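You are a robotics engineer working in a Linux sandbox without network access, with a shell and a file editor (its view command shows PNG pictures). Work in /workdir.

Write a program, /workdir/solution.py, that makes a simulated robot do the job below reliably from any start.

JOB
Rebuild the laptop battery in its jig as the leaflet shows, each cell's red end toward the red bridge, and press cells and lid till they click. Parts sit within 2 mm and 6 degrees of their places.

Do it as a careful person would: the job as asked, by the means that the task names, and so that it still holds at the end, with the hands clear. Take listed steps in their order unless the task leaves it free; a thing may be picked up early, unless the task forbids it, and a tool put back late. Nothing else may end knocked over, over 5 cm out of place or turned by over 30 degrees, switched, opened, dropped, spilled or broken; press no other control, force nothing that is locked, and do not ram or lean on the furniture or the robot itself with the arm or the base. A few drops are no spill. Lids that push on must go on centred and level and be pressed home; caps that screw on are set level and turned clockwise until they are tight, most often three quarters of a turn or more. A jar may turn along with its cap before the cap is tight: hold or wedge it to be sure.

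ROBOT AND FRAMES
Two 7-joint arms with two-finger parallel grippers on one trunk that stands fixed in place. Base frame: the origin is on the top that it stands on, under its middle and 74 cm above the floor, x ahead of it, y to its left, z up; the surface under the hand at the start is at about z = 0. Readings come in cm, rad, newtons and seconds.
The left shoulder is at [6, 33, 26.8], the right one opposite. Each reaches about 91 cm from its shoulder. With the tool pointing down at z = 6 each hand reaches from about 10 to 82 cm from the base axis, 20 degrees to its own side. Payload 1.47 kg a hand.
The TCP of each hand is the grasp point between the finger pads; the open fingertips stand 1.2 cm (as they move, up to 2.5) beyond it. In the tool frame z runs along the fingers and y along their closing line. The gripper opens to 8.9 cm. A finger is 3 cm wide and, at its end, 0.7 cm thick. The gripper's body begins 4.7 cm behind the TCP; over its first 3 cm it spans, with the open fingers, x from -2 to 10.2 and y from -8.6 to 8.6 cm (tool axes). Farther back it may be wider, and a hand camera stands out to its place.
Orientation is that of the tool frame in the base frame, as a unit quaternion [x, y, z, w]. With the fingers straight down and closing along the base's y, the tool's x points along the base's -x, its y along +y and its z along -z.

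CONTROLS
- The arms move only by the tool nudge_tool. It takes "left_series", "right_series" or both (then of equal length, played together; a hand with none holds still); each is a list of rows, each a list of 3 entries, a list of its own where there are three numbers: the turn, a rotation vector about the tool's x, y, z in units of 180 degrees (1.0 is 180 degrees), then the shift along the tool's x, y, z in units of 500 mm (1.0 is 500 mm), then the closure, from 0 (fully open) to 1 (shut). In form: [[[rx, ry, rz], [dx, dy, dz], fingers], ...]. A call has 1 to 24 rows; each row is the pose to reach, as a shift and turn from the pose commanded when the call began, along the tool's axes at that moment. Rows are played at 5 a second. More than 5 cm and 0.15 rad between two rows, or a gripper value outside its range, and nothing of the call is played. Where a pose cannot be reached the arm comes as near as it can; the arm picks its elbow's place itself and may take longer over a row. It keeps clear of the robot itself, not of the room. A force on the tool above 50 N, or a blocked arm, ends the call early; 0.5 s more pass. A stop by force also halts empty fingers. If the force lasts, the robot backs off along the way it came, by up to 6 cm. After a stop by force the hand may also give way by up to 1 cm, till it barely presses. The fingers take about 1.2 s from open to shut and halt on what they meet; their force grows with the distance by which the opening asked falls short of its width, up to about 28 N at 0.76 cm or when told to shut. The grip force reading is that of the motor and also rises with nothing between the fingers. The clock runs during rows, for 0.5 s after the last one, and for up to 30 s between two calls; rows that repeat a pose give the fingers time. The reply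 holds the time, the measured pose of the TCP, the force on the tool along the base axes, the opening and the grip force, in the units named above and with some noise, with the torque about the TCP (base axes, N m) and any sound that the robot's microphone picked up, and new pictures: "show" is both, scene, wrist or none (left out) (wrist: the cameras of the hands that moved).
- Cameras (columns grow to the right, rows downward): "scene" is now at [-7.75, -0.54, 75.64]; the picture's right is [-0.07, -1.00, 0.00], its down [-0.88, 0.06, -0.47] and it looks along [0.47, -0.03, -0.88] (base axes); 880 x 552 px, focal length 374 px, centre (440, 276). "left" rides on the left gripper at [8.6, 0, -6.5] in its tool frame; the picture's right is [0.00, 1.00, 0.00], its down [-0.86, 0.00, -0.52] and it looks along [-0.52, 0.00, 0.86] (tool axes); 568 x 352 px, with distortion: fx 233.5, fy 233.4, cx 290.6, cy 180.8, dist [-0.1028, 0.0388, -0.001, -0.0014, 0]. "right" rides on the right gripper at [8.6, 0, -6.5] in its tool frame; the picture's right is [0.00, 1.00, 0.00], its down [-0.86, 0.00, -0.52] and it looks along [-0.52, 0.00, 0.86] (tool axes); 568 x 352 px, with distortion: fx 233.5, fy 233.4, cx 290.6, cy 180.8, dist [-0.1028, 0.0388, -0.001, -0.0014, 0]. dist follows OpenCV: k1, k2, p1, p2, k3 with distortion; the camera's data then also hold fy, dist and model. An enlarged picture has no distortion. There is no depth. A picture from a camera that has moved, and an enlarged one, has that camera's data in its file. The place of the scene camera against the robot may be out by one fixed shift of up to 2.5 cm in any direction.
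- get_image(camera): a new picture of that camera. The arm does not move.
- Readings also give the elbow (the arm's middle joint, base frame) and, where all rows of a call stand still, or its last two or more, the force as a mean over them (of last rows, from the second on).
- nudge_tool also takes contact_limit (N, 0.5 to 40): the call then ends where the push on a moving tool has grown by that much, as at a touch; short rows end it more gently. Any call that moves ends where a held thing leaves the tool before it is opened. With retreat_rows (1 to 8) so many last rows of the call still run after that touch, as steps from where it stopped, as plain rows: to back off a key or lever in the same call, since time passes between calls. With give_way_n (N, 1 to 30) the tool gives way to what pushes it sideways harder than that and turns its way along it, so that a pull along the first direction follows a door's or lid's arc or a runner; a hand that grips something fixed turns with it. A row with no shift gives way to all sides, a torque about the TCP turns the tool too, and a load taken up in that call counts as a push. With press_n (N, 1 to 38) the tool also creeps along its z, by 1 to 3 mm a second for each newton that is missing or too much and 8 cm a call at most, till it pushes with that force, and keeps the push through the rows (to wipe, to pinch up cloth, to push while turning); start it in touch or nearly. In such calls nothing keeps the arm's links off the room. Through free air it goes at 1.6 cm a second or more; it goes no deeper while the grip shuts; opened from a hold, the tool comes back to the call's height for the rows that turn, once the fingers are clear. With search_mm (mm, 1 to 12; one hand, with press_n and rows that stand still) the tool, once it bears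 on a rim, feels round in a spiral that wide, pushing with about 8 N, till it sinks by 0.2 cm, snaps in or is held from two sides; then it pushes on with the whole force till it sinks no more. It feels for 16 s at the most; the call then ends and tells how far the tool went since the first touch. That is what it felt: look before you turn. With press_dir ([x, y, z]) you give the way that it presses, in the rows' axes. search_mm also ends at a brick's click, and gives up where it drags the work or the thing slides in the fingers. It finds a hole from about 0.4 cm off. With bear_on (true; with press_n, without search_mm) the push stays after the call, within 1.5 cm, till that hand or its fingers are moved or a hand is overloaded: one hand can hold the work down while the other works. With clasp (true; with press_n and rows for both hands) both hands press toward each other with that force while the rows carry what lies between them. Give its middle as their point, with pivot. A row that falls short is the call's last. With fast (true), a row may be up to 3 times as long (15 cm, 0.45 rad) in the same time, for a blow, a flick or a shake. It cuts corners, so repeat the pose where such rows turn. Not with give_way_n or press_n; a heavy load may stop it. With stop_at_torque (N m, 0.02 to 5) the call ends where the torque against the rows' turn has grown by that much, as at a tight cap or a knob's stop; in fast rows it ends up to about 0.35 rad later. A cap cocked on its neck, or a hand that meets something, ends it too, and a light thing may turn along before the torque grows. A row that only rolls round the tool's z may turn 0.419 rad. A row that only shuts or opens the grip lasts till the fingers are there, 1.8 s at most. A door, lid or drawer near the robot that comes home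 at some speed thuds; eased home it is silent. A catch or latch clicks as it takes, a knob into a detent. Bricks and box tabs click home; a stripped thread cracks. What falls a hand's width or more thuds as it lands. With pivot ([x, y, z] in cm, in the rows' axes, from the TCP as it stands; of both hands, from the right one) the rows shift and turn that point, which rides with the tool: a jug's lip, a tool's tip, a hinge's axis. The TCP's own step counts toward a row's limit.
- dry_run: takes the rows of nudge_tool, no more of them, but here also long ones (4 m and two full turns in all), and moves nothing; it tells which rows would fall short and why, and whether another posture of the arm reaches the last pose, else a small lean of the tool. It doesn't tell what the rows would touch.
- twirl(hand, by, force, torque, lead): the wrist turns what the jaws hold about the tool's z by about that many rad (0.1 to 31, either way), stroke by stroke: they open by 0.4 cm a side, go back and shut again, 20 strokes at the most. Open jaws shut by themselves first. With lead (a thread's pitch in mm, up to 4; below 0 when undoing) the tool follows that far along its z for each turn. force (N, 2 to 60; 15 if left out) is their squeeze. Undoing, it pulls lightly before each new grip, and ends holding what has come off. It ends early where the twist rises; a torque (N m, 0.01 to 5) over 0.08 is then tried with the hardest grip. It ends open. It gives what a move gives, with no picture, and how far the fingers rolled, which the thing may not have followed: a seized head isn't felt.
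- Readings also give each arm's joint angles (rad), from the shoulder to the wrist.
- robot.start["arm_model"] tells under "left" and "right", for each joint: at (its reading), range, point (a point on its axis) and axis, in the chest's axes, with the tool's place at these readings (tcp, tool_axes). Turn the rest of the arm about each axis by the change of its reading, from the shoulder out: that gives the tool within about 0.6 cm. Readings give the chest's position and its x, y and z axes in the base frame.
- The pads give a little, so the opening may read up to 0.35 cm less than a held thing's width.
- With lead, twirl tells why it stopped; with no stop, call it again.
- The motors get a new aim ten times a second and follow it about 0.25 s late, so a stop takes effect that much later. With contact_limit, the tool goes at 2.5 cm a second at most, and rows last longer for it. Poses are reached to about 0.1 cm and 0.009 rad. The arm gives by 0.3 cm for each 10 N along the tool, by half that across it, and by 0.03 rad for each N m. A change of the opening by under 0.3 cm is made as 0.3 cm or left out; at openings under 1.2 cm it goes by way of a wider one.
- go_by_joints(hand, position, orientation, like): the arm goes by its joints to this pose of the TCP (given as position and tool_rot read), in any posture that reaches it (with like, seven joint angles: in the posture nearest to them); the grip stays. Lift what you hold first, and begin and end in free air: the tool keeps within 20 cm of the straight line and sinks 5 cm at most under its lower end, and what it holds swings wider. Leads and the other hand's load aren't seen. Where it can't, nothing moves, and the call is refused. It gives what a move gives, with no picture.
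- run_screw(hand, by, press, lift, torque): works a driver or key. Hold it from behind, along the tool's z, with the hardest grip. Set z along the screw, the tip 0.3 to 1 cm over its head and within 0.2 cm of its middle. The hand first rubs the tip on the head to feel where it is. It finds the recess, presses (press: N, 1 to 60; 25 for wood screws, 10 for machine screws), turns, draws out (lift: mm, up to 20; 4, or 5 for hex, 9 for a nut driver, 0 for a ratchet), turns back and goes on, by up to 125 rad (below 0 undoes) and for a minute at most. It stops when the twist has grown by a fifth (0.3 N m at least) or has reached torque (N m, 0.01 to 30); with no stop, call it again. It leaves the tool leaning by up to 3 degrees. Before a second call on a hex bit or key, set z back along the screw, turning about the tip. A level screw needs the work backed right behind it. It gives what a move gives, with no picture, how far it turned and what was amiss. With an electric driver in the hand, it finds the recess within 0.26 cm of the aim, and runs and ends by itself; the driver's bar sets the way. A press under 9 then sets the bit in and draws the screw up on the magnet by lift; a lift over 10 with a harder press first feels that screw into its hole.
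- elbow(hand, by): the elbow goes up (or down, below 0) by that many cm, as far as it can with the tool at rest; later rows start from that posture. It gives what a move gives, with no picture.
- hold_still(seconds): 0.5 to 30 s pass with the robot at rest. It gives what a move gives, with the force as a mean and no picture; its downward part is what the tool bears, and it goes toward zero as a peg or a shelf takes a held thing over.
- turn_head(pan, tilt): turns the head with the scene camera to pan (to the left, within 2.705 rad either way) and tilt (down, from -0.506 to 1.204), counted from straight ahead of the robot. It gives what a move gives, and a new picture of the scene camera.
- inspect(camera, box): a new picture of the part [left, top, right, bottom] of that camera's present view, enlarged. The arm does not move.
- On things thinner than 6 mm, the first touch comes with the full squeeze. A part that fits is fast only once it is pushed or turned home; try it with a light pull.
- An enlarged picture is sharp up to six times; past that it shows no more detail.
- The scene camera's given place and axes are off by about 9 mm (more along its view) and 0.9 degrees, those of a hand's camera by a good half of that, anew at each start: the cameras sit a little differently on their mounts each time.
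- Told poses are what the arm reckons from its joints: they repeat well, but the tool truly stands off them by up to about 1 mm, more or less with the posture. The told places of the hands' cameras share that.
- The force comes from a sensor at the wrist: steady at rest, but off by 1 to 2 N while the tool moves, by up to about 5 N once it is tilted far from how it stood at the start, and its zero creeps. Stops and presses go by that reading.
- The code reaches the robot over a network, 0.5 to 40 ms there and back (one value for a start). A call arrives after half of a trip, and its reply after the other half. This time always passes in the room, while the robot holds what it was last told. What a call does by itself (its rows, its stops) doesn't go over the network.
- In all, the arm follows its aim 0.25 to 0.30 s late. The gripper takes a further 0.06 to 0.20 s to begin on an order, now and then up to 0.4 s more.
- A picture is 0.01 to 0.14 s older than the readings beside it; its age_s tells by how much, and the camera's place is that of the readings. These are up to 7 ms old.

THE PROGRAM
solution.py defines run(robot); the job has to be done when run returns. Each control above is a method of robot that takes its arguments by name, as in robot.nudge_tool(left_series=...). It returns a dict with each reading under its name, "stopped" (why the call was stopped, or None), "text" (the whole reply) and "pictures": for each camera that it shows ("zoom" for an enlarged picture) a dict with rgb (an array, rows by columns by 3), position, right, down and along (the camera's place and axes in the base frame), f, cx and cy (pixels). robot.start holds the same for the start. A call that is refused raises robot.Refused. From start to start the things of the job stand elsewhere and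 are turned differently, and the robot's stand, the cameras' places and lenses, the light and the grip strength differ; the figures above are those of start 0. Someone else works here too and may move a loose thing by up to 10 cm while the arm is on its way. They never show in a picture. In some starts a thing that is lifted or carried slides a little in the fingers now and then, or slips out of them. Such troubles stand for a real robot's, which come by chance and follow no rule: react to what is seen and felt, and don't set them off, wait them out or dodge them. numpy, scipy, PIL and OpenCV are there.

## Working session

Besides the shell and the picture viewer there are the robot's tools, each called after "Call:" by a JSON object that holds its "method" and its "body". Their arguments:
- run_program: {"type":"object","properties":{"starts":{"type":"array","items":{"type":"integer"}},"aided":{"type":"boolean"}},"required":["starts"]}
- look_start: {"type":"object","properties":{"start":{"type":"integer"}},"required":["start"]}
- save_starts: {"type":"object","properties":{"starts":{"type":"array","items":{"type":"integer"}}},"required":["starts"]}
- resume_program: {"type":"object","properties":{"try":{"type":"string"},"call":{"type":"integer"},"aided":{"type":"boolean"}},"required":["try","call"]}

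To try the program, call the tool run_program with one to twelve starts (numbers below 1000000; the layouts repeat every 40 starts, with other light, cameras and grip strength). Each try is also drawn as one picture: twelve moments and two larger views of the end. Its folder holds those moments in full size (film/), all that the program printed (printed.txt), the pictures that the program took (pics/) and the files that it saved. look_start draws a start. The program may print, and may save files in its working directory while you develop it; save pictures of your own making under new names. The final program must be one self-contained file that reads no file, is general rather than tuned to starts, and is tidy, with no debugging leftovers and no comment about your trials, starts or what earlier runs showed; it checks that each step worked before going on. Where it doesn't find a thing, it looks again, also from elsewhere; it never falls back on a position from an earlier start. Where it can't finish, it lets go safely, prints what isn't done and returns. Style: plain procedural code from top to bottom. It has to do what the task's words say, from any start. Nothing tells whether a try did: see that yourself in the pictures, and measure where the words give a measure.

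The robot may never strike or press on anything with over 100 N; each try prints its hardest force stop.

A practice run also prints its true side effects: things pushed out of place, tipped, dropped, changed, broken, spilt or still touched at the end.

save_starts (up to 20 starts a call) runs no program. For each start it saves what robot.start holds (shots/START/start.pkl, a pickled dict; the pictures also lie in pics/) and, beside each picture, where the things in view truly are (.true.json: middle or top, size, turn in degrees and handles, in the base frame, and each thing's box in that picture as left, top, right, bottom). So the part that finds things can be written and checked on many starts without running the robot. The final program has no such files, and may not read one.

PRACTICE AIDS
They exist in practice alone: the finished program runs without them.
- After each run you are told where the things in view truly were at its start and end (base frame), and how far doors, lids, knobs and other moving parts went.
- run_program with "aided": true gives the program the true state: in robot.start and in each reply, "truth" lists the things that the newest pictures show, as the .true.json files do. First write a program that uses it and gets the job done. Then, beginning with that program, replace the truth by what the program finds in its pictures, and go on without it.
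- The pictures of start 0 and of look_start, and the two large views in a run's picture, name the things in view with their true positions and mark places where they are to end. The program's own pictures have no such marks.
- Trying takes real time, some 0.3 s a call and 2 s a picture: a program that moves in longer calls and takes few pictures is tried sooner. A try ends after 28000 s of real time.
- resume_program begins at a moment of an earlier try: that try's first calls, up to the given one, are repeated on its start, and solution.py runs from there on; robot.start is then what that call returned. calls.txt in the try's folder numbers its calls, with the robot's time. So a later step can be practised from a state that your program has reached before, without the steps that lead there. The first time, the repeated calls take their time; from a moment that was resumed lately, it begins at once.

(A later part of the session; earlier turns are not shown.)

```bash
cd /workdir && wc -l src/*.py && cat src/a_geo.py src/b_parts.py
```

```text
   77 src/a_geo.py
   80 src/b_parts.py
  234 src/c_arm.py
  121 src/d_see.py
  149 src/e_look.py
  210 src/f_bench.py
  263 src/g_take.py
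  180 src/h_seat.py
 1314 total
"""Rebuilds the laptop battery in its jig: board, four bridges, six cells, lid.

Lengths are in cm and poses are 4 x 4 matrices in the robot's base frame.
The jig's x runs along the shell toward the red end and its y toward the far row.
"""
from contextlib import suppress
from itertools import islice, permutations, product
from types import SimpleNamespace as Record

import cv2
import numpy as np
from numpy.linalg import inv, norm
from scipy.spatial import ConvexHull
from scipy.spatial.transform import Rotation

now = Record()  # what is known of the robot and the bench at present


class Trouble(Exception):
    """A step did not work."""


# ---------------------------------------------------------------- geometry

def frame(place=(0, 0, 0), axes=np.eye(3)):
    pose = np.eye(4)
    pose[:3, :3], pose[:3, 3] = axes, place
    return pose


def shift(x, y, z):
    return frame((x, y, z))


def turn(axis, degrees):
    return frame(axes=Rotation.from_euler(axis, degrees, degrees=True).as_matrix())


def twist(step):
    """The pose for six numbers: a shift and a rotation vector."""
    return frame(step[:3], Rotation.from_rotvec(step[3:]).as_matrix())


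def between(start, end):
    """The six numbers that lead from one pose to another, in the axes of the first."""
    step = inv(start) @ end
    return np.r_[step[:3, 3], Rotation.from_matrix(step[:3, :3]).as_rotvec()]


def put(pose, points):
    return np.asarray(points, float) @ pose[:3, :3].T + pose[:3, 3]


def unit(vectors):
    return vectors / np.maximum(norm(vectors, axis=-1, keepdims=True), 1e-9)


def heading(vector):
    return np.degrees(np.arctan2(vector[1], vector[0]))


def box(xs, ys, zs):
    return np.array(list(product(xs, ys, zs)), float)


def rod(radius, xs):
    around = np.linspace(0, 2 * np.pi, 32, endpoint=False)
    return np.array([(x, radius * np.cos(a), radius * np.sin(a)) for x in xs for a in around])


def solid(corners, margin=.04):
    """A convex body as the planes that bound it."""
    return np.unique(ConvexHull(corners).equations.round(4), axis=0) - (0, 0, 0, margin)


DOWN = turn('y', 180)

# ---------------------------------------------------------------- the things
# A shape is a list of convex pieces (colour, corners) about the thing's middle, turned as it sits in the jig.
# Its first piece is the one to look for. A 'plain' piece has edges of no sure colour, an 'unseen' one only hides others.

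ROWS = (1.75, -1.75)
MARKS = ([('pink', box((x - a, x + a), (y - b, y + b), (1.59, 1.6)))
          for x in (7.7, .7, -6.3) for y in ROWS for a, b in ((.46, .11), (.11, .46))]
         + [('white', box((x - .46, x + .46), (y - .11, y + .11), (1.59, 1.6))) for x in (3.5, -3.5, -10.5) for y in ROWS])
CLAMPS = ([('orange', box((x - 1.18, x + 1.18), (y - .4, y + .4), (1.4, 1.8))) for x in (-10, 10) for y in (-3.44, 3.44)]
          + [('orange', box((x - .5, x + .5), (-1.49, 1.49), (1.4, 1.8))) for x in (-13.04, 13.04)])
WALLS = ([box((-12.3, 12.3), (y, 1.04 * y), (1.6, 2.6)) for y in (-2.7, 2.7)]
         + [box((x, 1.01 * x), (-2.8, 2.8), (1.6, 2.6)) for x in (-12.2, 12.2)]
         + [box((-12.5, 12.5), (y, 1.07 * y), (1.4, 2)) for y in (-2.8, 2.8)]
         + [box((x, 1.016 * x), (-3, 3), (1.4, 2)) for x in (-12.3, 12.3)]
         + [box((-12.2, 8.9), (y, 1.6 * y), (1.6, 2.45)) for y in (-.5, .5)])
PLATE = box((-14, 14), (-4.8, 4.8), (0, 1.4))
JIG = Record(shape=MARKS + CLAMPS)


def faces(use, closing, middle, width, span, heights, lowest=None):
    """Two faces to grip, across the thing's x, y or z, with points spread over them.

    use: 'fit' puts the thing in, with the fingertips above lowest so that they clear the shell;
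    'pass' leaves the other hand room to take it; 'free' only gets it out of a tight place.
    """
    axes = shift(*middle) @ {'x': turn('z', 90), 'y': np.eye(4), 'z': turn('x', 90)}[closing]
    points = put(axes, box(np.arange(-span, span + .01, .1), [0], np.arange(heights[0], heights[1] + .01, .1)))
    return Record(name=(use, closing), use=use, axes=axes, width=width, points=points, lowest=lowest)


def bridge(name, colour):
    top = box((-.1, .1), (-2.65, 2.65), (.89, .9))
    pads = [box((x, 1.1 * x), (y - .55, y + .55), (-.58, .5)) for x in (-.2, .2) for y in ROWS]
    return Record(
        name=name, shape=[(colour, np.r_[box((-.2, .2), (-2.65, 2.65), (-.9, .6)), top])] + [('plain', piece) for piece in [top] + pads],
        grips=[faces('fit', 'x', (0, 0, 0), .4, 2.6, (-.9, .6), -.15), faces('pass', 'y', (0, 0, 0), 5.3, .2, (-.9, .9)),
               faces('free', 'z', (0, 0, 0), 1.8, .1, (-2.6, 2.6)), faces('free', 'x', (0, 0, 0), .4, 2.6, (-.9, .6))],
        rests=[0, 90], twins=[turn('z', 0), turn('z', 180)], slack=(1, 1, 1, .1, .1, .3),
        hover=1.5, drop=.7, clicks=False, presses=[(0, 0, .9)])


# rests: the ways it may lie, as turns about its y; twins: turns that leave it the same; slack: how far
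# a first guess of its pose may be out; hover: the height over its seat at which it is sighted;
# drop: the height from which it finds its seat by itself; presses: where it is pushed home.
BOARD = Record(
    name='board',
    shape=[('yellow', box((-.15, .75), (-1.3, 1.3), (-.765, .925))),
           ('green', np.r_[box((-1.06, 1.06), (-2.3, 2.3), (-.925, -.765)), box((-.9, .9), (-2.46, 2.46), (-.925, -.765))])],
    grips=[faces('fit', 'x', (.3, 0, 0), .9, 1.3, (-.7, .9), .1), faces('fit', 'y', (.3, 0, 0), 2.6, .4, (-.7, .9), .1),
           faces('pass', 'y', (0, 0, -.85), 4.9, .9, (0, 0)), faces('free', 'x', (0, 0, -.85), 2.1, 2.3, (0, 0)),
           faces('free', 'z', (.3, 0, 0), 1.85, .4, (-1.3, 1.3))],
    rests=range(0, 360, 45), twins=[np.eye(4)], slack=(1, 1, 1, .5, .5, .5),
    hover=1.4, drop=.4, clicks=False, presses=[(.3, 0, .925)])
RED, BLUE, WHITE = bridge('red bridge', 'red'), bridge('blue bridge', 'blue'), bridge('white bridge', 'cream')
BRIDGES = (RED, BLUE, WHITE)
HOLDER = ('unseen', box((-.55, .55), (-2.95, 2.95), (-1, -.15)))
CELL = Record(
    name='cell', shape=[('red', rod(.9, (2.26, 3.08))), ('green', rod(.9, (-3.24, 2.26)))],
    grips=[faces('fit', 'y', (0, 0, 0), 1.8, 3.2, (0, 0), -.6), faces('free', 'x', (0, 0, 0), 6.5, .6, (-.5, .5))]
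    + [faces('free', 'y', (x, 0, 0), 1.8, .8, (0, 0)) for x in (-2.35, 2.35)],
    rests=[0], twins=[turn('x', angle) for angle in range(0, 360, 15)], slack=(1, 1, 1, .001, .3, .3),
    hover=2.2, drop=1.1, clicks=True, presses=[(0, 0, .9)])
LID = Record(
    name='lid', shape=[('white', box((-8, 4), (-2.1, 2.1), (.84, .85))), ('grey', box((-12.5, 12.5), (-3, 3), (-.85, .85)))],
    grips=[faces('fit', 'y', (0, 0, 0), 6, 4, (-.8, .8), -.4)],
    rests=[0], twins=[np.eye(4)], slack=(1, 1, 1, .1, .1, .2),
    hover=2.2, drop=.4, clicks=True, presses=[(0, 0, .85), (8.5, 0, .85), (-9.5, 0, .85)])

# The leaflet's order, and each seat in the jig's frame.
STEPS = ([(BOARD, shift(10.9, 0, 2.55)), (RED, shift(9.1, 0, 2.55)), (BLUE, shift(-11.9, 0, 2.55))]
         + [(WHITE, shift(x, 0, 2.55)) for x in (2.1, -4.9)]
         + [(CELL, shift(x, y, 2.55)) for y in ROWS for x in (5.6, -1.4, -8.4)]
         + [(LID, shift(0, 0, 2.85))])


def bounds(part, margin=0):
    corners = np.vstack([corners for _, corners in part.shape])
    return box(*zip(corners.min(0) - margin, corners.max(0) + margin))
```

```bash
cd /workdir && cat src/c_arm.py
```

```text
# ---------------------------------------------------------------- the arms

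SIDE = {'left': 1, 'right': -1}
OTHER = {'left': 'right', 'right': 'left'}
UPPER, FORE, WRIST = np.array([[5.25, 0, 29.3], [-7.75, 0, 34.25], [-7.6, 0, 24.68]])
FLIP = np.diag([-1., -1, 1])
LOWEST, HIGHEST = np.array([[-2.8, -1.8, -2.8, .5, -2.8, .05, -2.75], [2.8, 1.8, 2.8, 3, 2.8, 2.8, 2.75]])
RAISED, PARKED = np.array([0, -.6, 0, 2.3, 0, 1.45]), np.array([0, -.64, 0, 1.78, 0, 2, -1.57])
OPEN = 8.9
# Balls that cover an arm: link, x, outward y and z in the link's axes, radius.
BALLS = np.array([
    (0, 0, 0, -8, 5), (0, 0, 2, 0, 5), (1, 0, -8, 0, 5), (1, 0, -8, 8, 5), (1, 0, -7, 14, 5), (1, 0, 0, 16, 5),
    (2, 0, 0, 22, 5.5), (2, 5.25, -2, 29.3, 5.5), (3, 0, 8.5, 0, 6), (3, -4.25, 8, 5.7, 6), (3, -7.75, 6, 9.7, 6),
    (3, -7.75, 0, 14.7, 5.5), (4, 0, 0, -11.5, 5), (4, 0, -6, -6.5, 4.5), (4, 0, -6, 0, 4.5), (5, 0, 0, 0, 4.5),
    (5, -7.6, 0, -3.5, 4.5), (5, -7.6, 0, 2.5, 4.5), (6, 0, 0, -14, 4.5), (6, 0, 2.3, -8.5, 3.7),
    (6, 0, -2.3, -8.5, 3.7), (6, 8.6, 0, -7.5, 2.8), (6, 6.5, 0, -12, 2.5)])
# The head's post and the arms' stands, with the distance that the robot keeps from them.
POSTS = np.array([(0, 0, z, 5.2) for z in range(0, 75, 4)] + [(6, y, z, 8.2) for y in (-33, 33) for z in range(0, 16, 3)])


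def call(control, **arguments):
    reply = getattr(now.robot, control)(**arguments)
    now.readings.update(reply)
    now.clicked |= any(line.startswith('heard') and ('snap' in line or 'click' in line) for line in reply['text'].splitlines())
    return reply


def succeeds(action, *arguments):
    try:
        action(*arguments)
        return True
    except (Trouble, now.robot.Refused) as trouble:
        print(f'{action.__name__}: {trouble}')
        return False


def tool(hand):
    return frame(now.readings[hand + '_position'], Rotation.from_quat(now.readings[hand + '_tool_rot']).as_matrix())


def joints(hand):
    return np.array(now.readings[hand + '_joint angles'], float)


def gap(hand):
    return now.readings[hand + '_finger_gap']


def tip(opening):
    """How far the fingertips stand beyond the TCP."""
    return np.sqrt(5.5 ** 2 - (opening / 2 - .9) ** 2) - 3


def spins(axis, angles):
    return Rotation.from_rotvec(np.outer(angles, np.eye(3)['xyz'.index(axis)])).as_matrix()


def links(hand, q):
    """Axes and origins of the seven links for many postures. The last link is the tool."""
    axes, total = [], np.eye(3)
    for index, angles in enumerate(np.atleast_2d(q).T):
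        total = total @ (spins('y', angles) if index % 2 else spins('z', -SIDE[hand] * angles))
        axes.append(total)
    axes[6] = axes[6] @ FLIP
    shoulder = np.tile([6, 33 * SIDE[hand], 26.8], (len(total), 1))
    elbow = shoulder + axes[2] @ UPPER
    wrist = elbow + axes[3] @ FORE
    return np.stack(axes, 1), np.stack([shoulder] * 3 + [elbow, wrist, wrist, wrist + axes[5] @ WRIST], 1)


def postures(hand, pose):
    """Joint angles that reach a pose, one set for each of many angles of the last joint."""
    q7 = np.arange(LOWEST[6] + .01, HIGHEST[6], .03)
    sixth = pose[:3, :3] @ FLIP @ spins('z', -q7)
    span = pose[:3, 3] - sixth @ WRIST - (6, 33 * SIDE[hand], 26.8)
    found = []
    with np.errstate(invalid='ignore', divide='ignore'):
        bend = np.arccos(((span ** 2).sum(1) - UPPER @ UPPER - FORE @ FORE) / (2 * norm(UPPER) * norm(FORE)))
        q4 = np.nan_to_num(bend + np.arctan2(UPPER[0], UPPER[2]) - np.arctan2(FORE[0], FORE[2]))
        local = spins('y', -q4) @ UPPER + FORE
        across, along = (span * sixth[:, :, 0]).sum(1), (span * sixth[:, :, 2]).sum(1)
        for branch, sign in product((1, -1), (1, -1)):
            angle = np.arctan2(across, along) + branch * np.arccos(local[:, 2] / np.hypot(across, along))
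            z = np.sin(angle)[:, None] * sixth[:, :, 0] + np.cos(angle)[:, None] * sixth[:, :, 2]
            x = (span - local[:, 2:] * z) / local[:, :1]
            fourth = np.stack([x, np.cross(z, x), z], -1)
            third, rest = fourth @ spins('y', -q4), fourth.transpose(0, 2, 1) @ sixth
            found.append(np.c_[np.arctan2(sign * third[:, 1, 2], sign * third[:, 0, 2]), sign * np.arccos(third[:, 2, 2]),
                               np.arctan2(sign * third[:, 2, 1], -sign * third[:, 2, 0]), q4,
                               np.arctan2(-rest[:, 0, 1], rest[:, 1, 1]), np.arctan2(-rest[:, 2, 0], rest[:, 2, 2]), q7])
        q = np.vstack(found) * np.resize([-SIDE[hand], 1], 7)
        return q[((q > LOWEST) & (q < HIGHEST)).all(1)]


def balls(hand, q, opening):
    """Centres and radii of the balls that cover the arm, the fingers and what they hold."""
    table = np.r_[BALLS * (1, 1, SIDE[hand], 1, 1),
                  [(6, 0, side * (opening / 2 + 2), -3.5, 2.2) for side in (1, -1)],
                  [(6, side * now.load[hand], 0, 1, 2 if now.load[hand] else 0) for side in (1, -1)],
                  [(6, 0, side * opening / 2, tip(opening) - 1.4, 1.4) for side in (1, -1)]]
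    axes, origins = links(hand, q)
    link = table[:, 0].astype(int)
    return origins[:, link] + np.einsum('nbij,bj->nbi', axes[:, link], table[:, 1:4]), table[:, 4]


def clearance(hand, q, opening, low=False, other=None):
    """The least distance of the arm from the room, the other arm and what lies on the bench.

    With low, the fingers are free to go down among the things; other is a posture that the other arm will take first.
    """
    centres, radii = balls(hand, q, opening)
    others, other_radii = balls(OTHER[hand], joints(OTHER[hand]) if other is None else other, gap(OTHER[hand]))
    fixed = np.r_[POSTS, np.c_[others[0], other_radii + 1.5]]
    apart = norm(centres[:, 8:, None] - fixed[:, :3], axis=3) - fixed[:, 3]
    x, y, z = np.moveaxis(centres, -1, 0)
    foot, right, left = now.leaflet
    room = np.min([now.wall - y, now.back - x, z - (2 if low else 3),
                   np.max([.93 * (foot + .4 * z - x), right - y, y - left, z - 27], 0)], 0)
    room[:, 8:] = np.minimum(room[:, 8:], apart.min(2))
    room[:, 15:] = np.minimum(room[:, 15:], (norm(centres[:, 15:, None] - centres[:, None, :6], axis=3) - radii[:6]).min(2))
    return (room - radii)[:, :-4 if low else None].min(1)


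def best_posture(hand, pose, opening=None, low=False, other=None, like=None):
    """The easiest posture for a pose and how awkward it is; infinitely so if there is none."""
    q = postures(hand, pose)
    if not len(q):
        return None, np.inf
    near_limit = np.maximum(.3 - np.minimum(q - LOWEST, HIGHEST - q), 0)
    cost = q ** 2 @ (.3, 0, 1, 0, 1, 0, 0) + 15 * (near_limit ** 2).sum(1) + .05 * ((q - joints(hand)) ** 2).sum(1)
    if like is not None:
        cost = 4 * ((q - like) ** 2).sum(1)
    best = np.argsort(cost)[:50]
    room = clearance(hand, q[best], opening or gap(hand), low, other)
    cost = cost[best] + np.where(room < 0, np.inf, .3 * np.maximum(3 - room, 0) ** 2)
    return q[best[cost.argmin()]], cost.min()


def crowding(hand, posture, pose, opening):
    """How much room the arm would lack after a straight move from a posture to a pose."""
    q = postures(hand, pose)
    return max(-clearance(hand, q[norm(q - posture, axis=1).argmin()], opening, True, PARKED)[0], 0) if len(q) else np.inf


def routes(hand, goal):
    """Clear ways to a posture, in short legs: straight if it can be, else higher up, else by some detour."""
    lifts = [(margin, share, np.zeros(6)) for margin in (2.5, 1) for share in (0, .3, .6, 1)]
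    lifts += [(1, 1, swerve) for swerve in np.random.default_rng(0).normal(size=(100, 6)) * .4]
    for margin, share, swerve in lifts:
        start = joints(hand)
        vias = [np.r_[q[:6] + share * (RAISED + swerve - q[:6]), q[6]] for q in (start, goal)] if share else []
        legs = list(zip([start] + vias, vias + [goal]))
        needed = min(margin, clearance(hand, [start, goal], gap(hand)).min() - .5)
        if clearance(hand, np.vstack([np.linspace(a, b, 25) for a, b in legs]), gap(hand)).min() > needed:
            yield np.vstack([np.linspace(a, b, 2 + int(max(abs(b - a)[:6].max() / .9, abs(b - a)[6] / 3)))[1:] for a, b in legs])


def go(hand, q):
    axes, origins = links(hand, q)
    reply = call('go_by_joints', hand=hand, position=origins[0, 6].tolist(), like=q.tolist(),
                 orientation=Rotation.from_matrix(axes[0, 6]).as_quat().tolist())
    now.aimed[hand] = tool(hand) if reply['stopped'] else frame(origins[0, 6], axes[0, 6])
    if reply['stopped']:
        raise Trouble(f'the {hand} arm was {reply["stopped"]}')


def travel(hand, pose, opening=None, like=None):
    """A long move by the joints, from free air to free air. The fingers close before it and open after it."""
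    goal, cost = best_posture(hand, pose, opening, like=like)
    if opening and opening < gap(hand) - .3:
        grip(hand, opening)
    for way in islice(routes(hand, goal), 4 if cost < np.inf else 0):
        with suppress(now.robot.Refused):
            for q in way:
                go(hand, q)
            if opening and opening > gap(hand) + .3:
                grip(hand, opening)
            return
    raise Trouble(f'the {hand} arm has no clear way')


def move(hand, pose, opening=None, stride=3., rest=0, **options):
    """A short straight move, in rows of at most stride cm, with the fingers at the given opening."""
    if opening is not None:
        now.closure[hand] = float(np.clip(1 - opening / OPEN, 0, 1))
    start = now.aimed[hand]
    step = between(start, pose)
    count = int(min(max(norm(step[:3]) / stride, norm(step[3:]) / .13) + 1, 24 - rest))
    parts = np.r_[np.arange(1, count + 1) / count, np.ones(rest)]
    rows = [[(part * step[3:] / np.pi).tolist(), (part * step[:3] / 50).tolist(), now.closure[hand]] for part in parts]
    reply = call('nudge_tool', **{hand + '_series': rows}, **options)
    if reply['stopped']:
        done = between(start, tool(hand))[:3] @ step[:3] / max(step[:3] @ step[:3], 1e-6)
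        pose = start @ twist(np.clip(done, 0, 1) * step)
    now.aimed[hand] = pose if norm(between(pose, tool(hand))[:3]) < 1.5 else tool(hand)
    return reply


def grip(hand, opening):
    """Sets the fingers; an opening of 0 squeezes."""
    now.closure[hand] = float(np.clip(1 - opening / OPEN, 0, 1))
    return call('nudge_tool', **{hand + '_series': [[[0, 0, 0], [0, 0, 0], now.closure[hand]]] * 2})


def lifted(pose):
    """The pose straight above, in free air."""
    return shift(0, 0, max(11 - pose[2, 3], 0)) @ pose


def rise(hand):
    if tool(hand)[2, 3] < 10.5:
        move(hand, lifted(now.aimed[hand]))


def park(hand):
    """Takes the arm up, out of the other's way and out of the head camera's view."""
    pose = shift(28, 33 * SIDE[hand], 50) @ turn('z', 90 * SIDE[hand]) @ DOWN
    now.watching = False
    if norm(between(pose, tool(hand))) > .5:
        rise(hand)
        travel(hand, pose)


def park_both():
    for hand in SIDE:
        park(hand)


def easiest(hand, choices, **options):
    """Of (pose, penalty) pairs, the index of the one that suits the arm best, and its cost."""
    costs = [best_posture(hand, pose, **options)[1] + penalty for pose, penalty in choices]
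    return int(np.argmin(costs)), min(costs)
```

```bash
cd /workdir && cat src/d_see.py src/e_look.py
```

```text
# ---------------------------------------------------------------- seeing

def likeness(rgb, colour):
    """How much each pixel has the colour, from 0 to 1. Ratios of channels keep shadows out of it."""
    r, g, b = np.moveaxis(np.log(rgb + 6), -1, 0)
    value, low, high = {
        'green': (g - np.maximum(r, b), .03, .25),
        'red': (r - np.maximum(g, b) - np.maximum(g - b - .2, 0), .38, .68),
        'pink': (r - np.maximum(g, b), .05, .35),
        'yellow': (g - b - 2 * np.maximum(r - g - .3, 0) - 2 * np.maximum(g - r, 0), .25, .6),
        'orange': (np.minimum(r - g, g - b), .15, .45),
        'blue': (b - g, .17, .37),
        'white': (g - 2 * np.maximum(abs(r - g) - .1, 0) - 2 * np.maximum(b - g - .05, 0), 3.9, 5.4),
        'cream': (np.minimum(g, 5) + 5 * np.minimum(g - b, .14) - 4 * np.maximum(abs(r - g) - .06, 0), 4.45, 5.65),
        'grey': (-np.hypot(r - g, b - g), -.3, -.1),
        'mat': (np.minimum(b - r, 4 * (b - g)), .1, .3),
    }[colour]
    return np.clip((value - low) / (high - low), 0, 1)


def project(view, points):
    """Pixels of points that are given in the camera's axes."""
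    return view.f * points[..., :2] / np.maximum(points[..., 2:], .1) + view.centre


def sample(view, pixels):
    return cv2.remap(view.rgb, pixels.astype(np.float32), None, cv2.INTER_LINEAR, borderMode=cv2.BORDER_REPLICATE)


def hidden(view, points, covers):
    """Which points lie behind one of the covers, each a solid."""
    planes, starts = np.vstack(covers), np.cumsum([0] + [len(cover) for cover in covers[:-1]])
    near, far = planes @ view.pose[:, 3:], planes[:, :3] @ points.T + planes[:, 3:]
    crossing = near / (near - far + 1e-9)
    enter = np.maximum.reduceat(np.where(far < near, crossing, 0), starts)
    leave = np.minimum.reduceat(np.where(far < near, 1, crossing), starts)
    return (enter < np.minimum(leave, 1)).any(0)


def outline(view, corners):
    """Points all round a convex piece as the camera sees it, with the outward direction in the picture."""
    pixels = project(view, corners)
    first = cv2.convexHull(pixels.astype(np.float32), returnPoints=False).ravel()
    second = np.roll(first, -1)
    counts = np.ceil(norm(corners[second] - corners[first], axis=1) / .2 - .01).astype(int)
    counts = np.maximum(counts, np.minimum(3, norm(pixels[second] - pixels[first], axis=1) // 4).astype(int))
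    first, second = np.repeat(first, counts), np.repeat(second, counts)
    part = np.concatenate([(np.arange(n) + 1) / (n + 1) for n in counts])[:, None]
    return corners[first] * (1 - part) + corners[second] * part, unit(pixels[second] - pixels[first])[:, ::-1] * (1, -1)


def edges(view, shape, pose, reach, covers):
    """Looks for the colour's edge within reach of each visible outline point.

    Gives the points in the camera's axes, the normals of the planes of sight through the edges,
    and whether an edge was there at all.
    """
    shape = [(colour, corners) for colour, corners in shape if colour != 'unseen' and (colour != 'plain' or reach < .3)]
    rims = [outline(view, put(inv(view.pose) @ pose, corners)) for _, corners in shape]
    colours = np.repeat([colour for colour, _ in shape], [len(points) for points, _ in rims])
    points, out = map(np.vstack, zip(*rims))
    pixels = project(view, points)
    keep = ((pixels > 3) & (pixels < np.array(view.rgb.shape[1::-1]) - 4)).all(1) & (points[:, 2] > 1)
    keep &= ~hidden(view, put(view.pose, points), covers + view.covers)
    if not keep.any():
        return points[keep], points[keep], keep[keep]
    points, out, pixels, colours = points[keep], out[keep], pixels[keep], colours[keep]
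    span = max(reach * view.f / points[:, 2].mean(), 2.5)
    pitch = max(span / 16, .8)
    steps = pitch * np.arange(-np.ceil(span / pitch) - 4, np.ceil(span / pitch) + 5)
    rgb = sample(view, pixels[:, None] + out[:, None] * steps[:, None])
    slope = np.array([[1, 1, .5, 0, -.5, -1, -1]]) / 2.5
    drop = 1.5 * norm(cv2.filter2D(np.log(rgb + 6), -1, slope), axis=2)
    for colour in set(colours) - {'plain'}:
        drop[colours == colour] = cv2.filter2D(likeness(rgb[colours == colour], colour), -1, slope)
    best = 4 + (drop * (1 - np.where(colours == 'plain', .8, .4)[:, None] * abs(steps) / span))[:, 4:-4].argmax(1)
    rows, window = np.arange(len(best))[:, None], best[:, None] + np.arange(-3, 4)
    change = ((rgb[rows, window + 1] - rgb[rows, window - 1]) ** 2).sum(2) * np.hanning(11)[2:-2] + 1e-6
    offset = (change ** 2 * steps[window]).sum(1) / (change ** 2).sum(1)
    aside = (((pixels - view.centre) * out).sum(1) + offset) / view.f
    return points, unit(np.c_[out, -aside]), drop[rows[:, 0], best] > .28


def fit(views, shape, guess, slack, reaches=(.6, .4, .25, .15, .1, .1), covers=(), mount=None):
    """Moves a shape until its outlines lie on the colour edges of the pictures.

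    slack tells how far the guess may be out: three lengths and three angles in the thing's axes.
    Gives the pose and the share of the outline that is confirmed, in which a thing's ends count as
    much as its sides. With a mount (the camera's pose in the tool), that is adjusted too, in place.
    """
    pose, share = guess, 0
    stiffness = .05 / np.r_[slack, [1] * 3 + [.02] * 3 if mount is not None else [1e-6] * 6]
    pieces = [solid(corners, -.03) for _, corners in shape]
    for reach in reaches:
        slopes, misses, weights, grains = [], [], [], []
        in_the_way = [piece @ inv(pose) for piece in pieces] + list(covers)
        for view in views:
            points, normals, there = edges(view, shape, pose, reach, in_the_way)
            to_thing = inv(pose) @ view.pose
            turned = normals @ to_thing[:3, :3].T
            slopes.append(np.c_[turned, np.cross(put(to_thing, points), turned), -normals, -np.cross(points, normals)])
            misses.append((points * normals).sum(1))
            grains.append(points[:, 2] / view.f)
            weights.append(there)
        slopes, misses, weights, grains = map(np.concatenate, (slopes, misses, weights, grains))
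        if weights.sum() < 8:
            return guess, 0
        step, strayed = np.zeros(12), np.r_[between(guess, pose), np.zeros(6)]
        for scale in (1, .5, .25, .15):
            trust = weights / (1 + ((misses + slopes @ step) / np.maximum(scale * reach, grains / 2)) ** 2) ** 2
            step = -np.linalg.solve(slopes.T * trust @ slopes + np.diag(stiffness ** 2),
                                    slopes.T * trust @ misses + stiffness ** 2 * strayed)
        pose = pose @ twist(step[:6])
        confirmed = weights & (abs(misses + slopes @ step) < np.maximum(.06, 1.2 * grains))
        bearing = slopes[:, :3] ** 2 + .01
        share = np.mean(confirmed @ bearing / bearing.sum(0))
        if mount is not None:
            mount[:] = mount @ twist(step[6:])
            for view in views:
                view.pose = view.tool @ mount
    return pose, share
def camera_pose(picture):
    axes = np.array([picture['right'], picture['down'], picture['along']], float).T
    return frame(picture['position'], Rotation.from_matrix(axes).as_matrix())


def fingers(pose, opening):
    """The fingers of a tool as a cover."""
    end = tip(opening)
    return [solid(put(pose, box(xs, side * (opening / 2 + np.array(ys)), zs))) for side in (1, -1)
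            for xs, ys, zs in (((-1.5, 1.5), (.03, .75), (-3, end)), ((-1.5, 1.5), (.3, 1.6), (-5, end - 1.7)))]


def look(camera, points):
    """An enlarged picture that shows the points, with the camera's place corrected."""
    lens = now.lens[camera]
    carrier = now.head if camera == 'scene' else tool(camera)
    seen = put(inv(carrier @ now.mount[camera]), points)
    slopes = np.clip(seen[:, :2] / np.maximum(seen[:, 2:], .1), -1.3, 1.3)
    pixels = lens.centre + lens.f * slopes * (1 + lens.bulge * (slopes ** 2).sum(1, keepdims=True))
    low, high = np.clip([pixels.min(0), pixels.max(0)], 0, lens.size)
    half = lens.size / 2 * np.clip(((high - low) / lens.size).max(), 1 / 6, .99)
    middle = np.clip((low + high) / 2, half, lens.size - half)
    picture = call('inspect', camera=camera, box=[int(x) for x in np.r_[middle - half, middle + half]])['pictures']['zoom']
    carrier = frame(carrier[:3, 3], (camera_pose(picture) @ inv(lens.mount))[:3, :3])
    return Record(rgb=cv2.GaussianBlur(picture['rgb'].astype(np.float32), (0, 0), .7) * lens.balance,
                  tool=carrier, pose=carrier @ now.mount[camera],
                  f=picture['f'], centre=np.array([picture['cx'], picture['cy']]) - .5,
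                  covers=[] if camera == 'scene' else fingers(carrier, gap(camera)))


def aim(hand, target, distance, yaw, lean=0):
    """The tool pose from which the hand's camera looks at a target. With a lean of 31 it looks straight down."""
    attitude = turn('z', yaw) @ turn('y', lean) @ DOWN
    return shift(*(target - put(attitude @ now.mount[hand], (0, 0, distance)))) @ attitude


def overlook(hand, target, distance, across=None):
    """Brings the hand's camera over a target: straight above it, or off to one side along across.

    Tells whether the arm got there.
    """
    choices = []
    for lean, yaw in product((30, 5, -20), range(0, 360, 30)):
        pose = aim(hand, target, distance, yaw, lean)
        offset = put(pose, now.mount[hand][:3, 3])[:2] - target[:2]
        choices.append((pose, norm(offset) / 3 if across is None else abs(abs(offset @ across) - 10)))
    rise(hand)
    arrived = succeeds(travel, hand, choices[easiest(hand, choices, opening=OPEN)[0]][0], OPEN)
    if not arrived:
        now.setbacks.append((hand, target))
    return arrived


def ground(view, pixels, height):
    """Where the lines of sight through pixels meet a level plane."""
    rays = np.c_[(pixels - view.centre) / view.f, np.ones(len(pixels))] @ view.pose[:3, :3].T
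    return view.pose[:3, 3] + rays * (height - view.pose[2, 3]) / np.minimum(rays[:, 2:], -.01)


def level(pose):
    return shift(*pose[:3, 3]) @ turn('z', heading(pose[:3, 0]))


def patches(view, colour, corners):
    """Where on the bench a picture shows patches of about the colour and size of a piece."""
    shown, found = likeness(view.rgb, colour), []
    for least in (.85, .68, .5):
        _, _, stats, centres = cv2.connectedComponentsWithStats((shown > least).astype(np.uint8))
        places = ground(view, centres[1:], 1.7)
        grains = put(inv(view.pose), places)[:, 2] / view.f
        sizes = np.hypot(stats[1:, 2], stats[1:, 3]) * grains / norm(np.ptp(corners, axis=0))
        areas = stats[1:, 4] * grains ** 2 / np.ptp(corners, axis=0).max()
        likely = (sizes > .5) & (sizes < 1.8) & (areas > .12) & (abs(places[:, :2] - (30, 0)) < (40, 68)).all(1)
        found += [place for place in places[likely] if all(norm(place - other) > .5 for other in found)]
    return found


def loose_shape(part, pose):
    """A bridge that stands upright has its foot in a holder."""
    return part.shape + [HOLDER] * int(part in BRIDGES and pose[2, 2] > .8)


def first_guesses(view, part, place, rest):
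    """The turn about the vertical that best covers the colours at a place, and the opposite turn."""
    yaws = np.array([turn('z', yaw) for yaw in range(0, 360, 4)])
    guesses = shift(*place) @ yaws @ turn('y', rest) @ shift(*-part.shape[0][1].mean(0))
    seen, score = inv(view.pose) @ guesses, 0
    for colour, corners in part.shape:
        if colour != 'plain':
            probes = np.vstack([corners.mean(0) + (corners - corners.mean(0)) * (a, b, .3) for a, b in ((.8, .3), (.3, .8))])
            pixels = project(view, probes @ seen[:, :3, :3].transpose(0, 2, 1) + seen[:, None, :3, 3])
            score = score + likeness(sample(view, pixels), colour).mean(1)
    best = (score + np.roll(score, 1) + np.roll(score, -1)).argmax()
    return guesses[[best, best - len(yaws) // 2]]


def look_alikes(part, pose):
    """The poses that are easily mistaken for one another: end for end, or shifted along."""
    offset = part.shape[0][1][:, 0].mean()
    return [pose @ shift(x, 0, 0) @ turn('z', flip) for x in {-offset, 0, offset, 2 * offset} for flip in (0, 180)]


def chamfer_contrast(views, pose):
    """How much the shade changes where a bridge that lies flat in this pose has its chamfer."""
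    bands = np.array([box([.2 * np.sign(pose[2, 0])], np.linspace(-1, 1, 15), np.linspace(*zs, 3)) for zs in ((.35, .5), (.68, .76))])
    shades = [np.log(sample(view, project(view, put(inv(view.pose) @ pose, bands))).mean(1) + 6) for view in views]
    return sum(norm(face - chamfer) for face, chamfer in shades)


def match(views, part, place):
    """Tries all the ways that a part may lie where the first picture shows a patch of it. Gives the best and its share."""
    fits, reaches = [], (1, 1, .6, .4, .25, .15, .1)
    higher = place + 1.6 * unit(views[0].pose[:3, 3] - place)
    for rest, start in product(part.rests, (place, higher)[:len(views)]):
        for guess in first_guesses(views[0], part, start, rest):
            pose, share = fit(views, loose_shape(part, guess), guess, part.slack, reaches)
            fits.append((pose, share if norm(between(guess, pose)[3:]) < 1 else 0))
    if part in BRIDGES:
        guess = first_guesses(views[0], part, place, 0)[0]
        guess[2, 3] = 1.55
        pose, share = fit(views, loose_shape(part, guess), guess, (1, 1, .003, .001, .001, .3), reaches)
        if share > max(other for _, other in fits) - .15:
            return pose, share
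    pose, share = max(fits, key=lambda pair: pair[1])
    if len(views) > 1:
        fits += [fit(views, loose_shape(part, guess), guess, part.slack, reaches[3:]) for guess in look_alikes(part, pose)]
        pose, share = max(fits, key=lambda pair: pair[1])
    if part in BRIDGES and abs(pose[2, 0]) > .6:
        pose = max(pose, pose @ turn('x', 180), key=lambda way: chamfer_contrast(views, way))
    return pose, share


def spot(view, part):
    """Where a picture shows such a part: its pose, its share and the place of its patch, the surest first."""
    found = [(*match([view], part, place), place) for place in patches(view, *part.shape[0])]
    return sorted(found, key=lambda sighting: -sighting[1])


def refine(part, pose, views):
    """Sharpens a part's pose with one more picture, which has to bear it out."""
    pose, _ = fit(views, loose_shape(part, pose), pose, (.1, .1, .1, .005, .005, .005), (.4, .25, .15, .1, .1))
    if not confirms(views[-1], part, pose):
        raise Trouble(f'the {part.name} is not where it was seen')
    return pose


def confirms(view, part, pose):
    return fit([view], loose_shape(part, pose), pose, [.03] * 3 + [.005] * 3, [.3])[1] > .4
```

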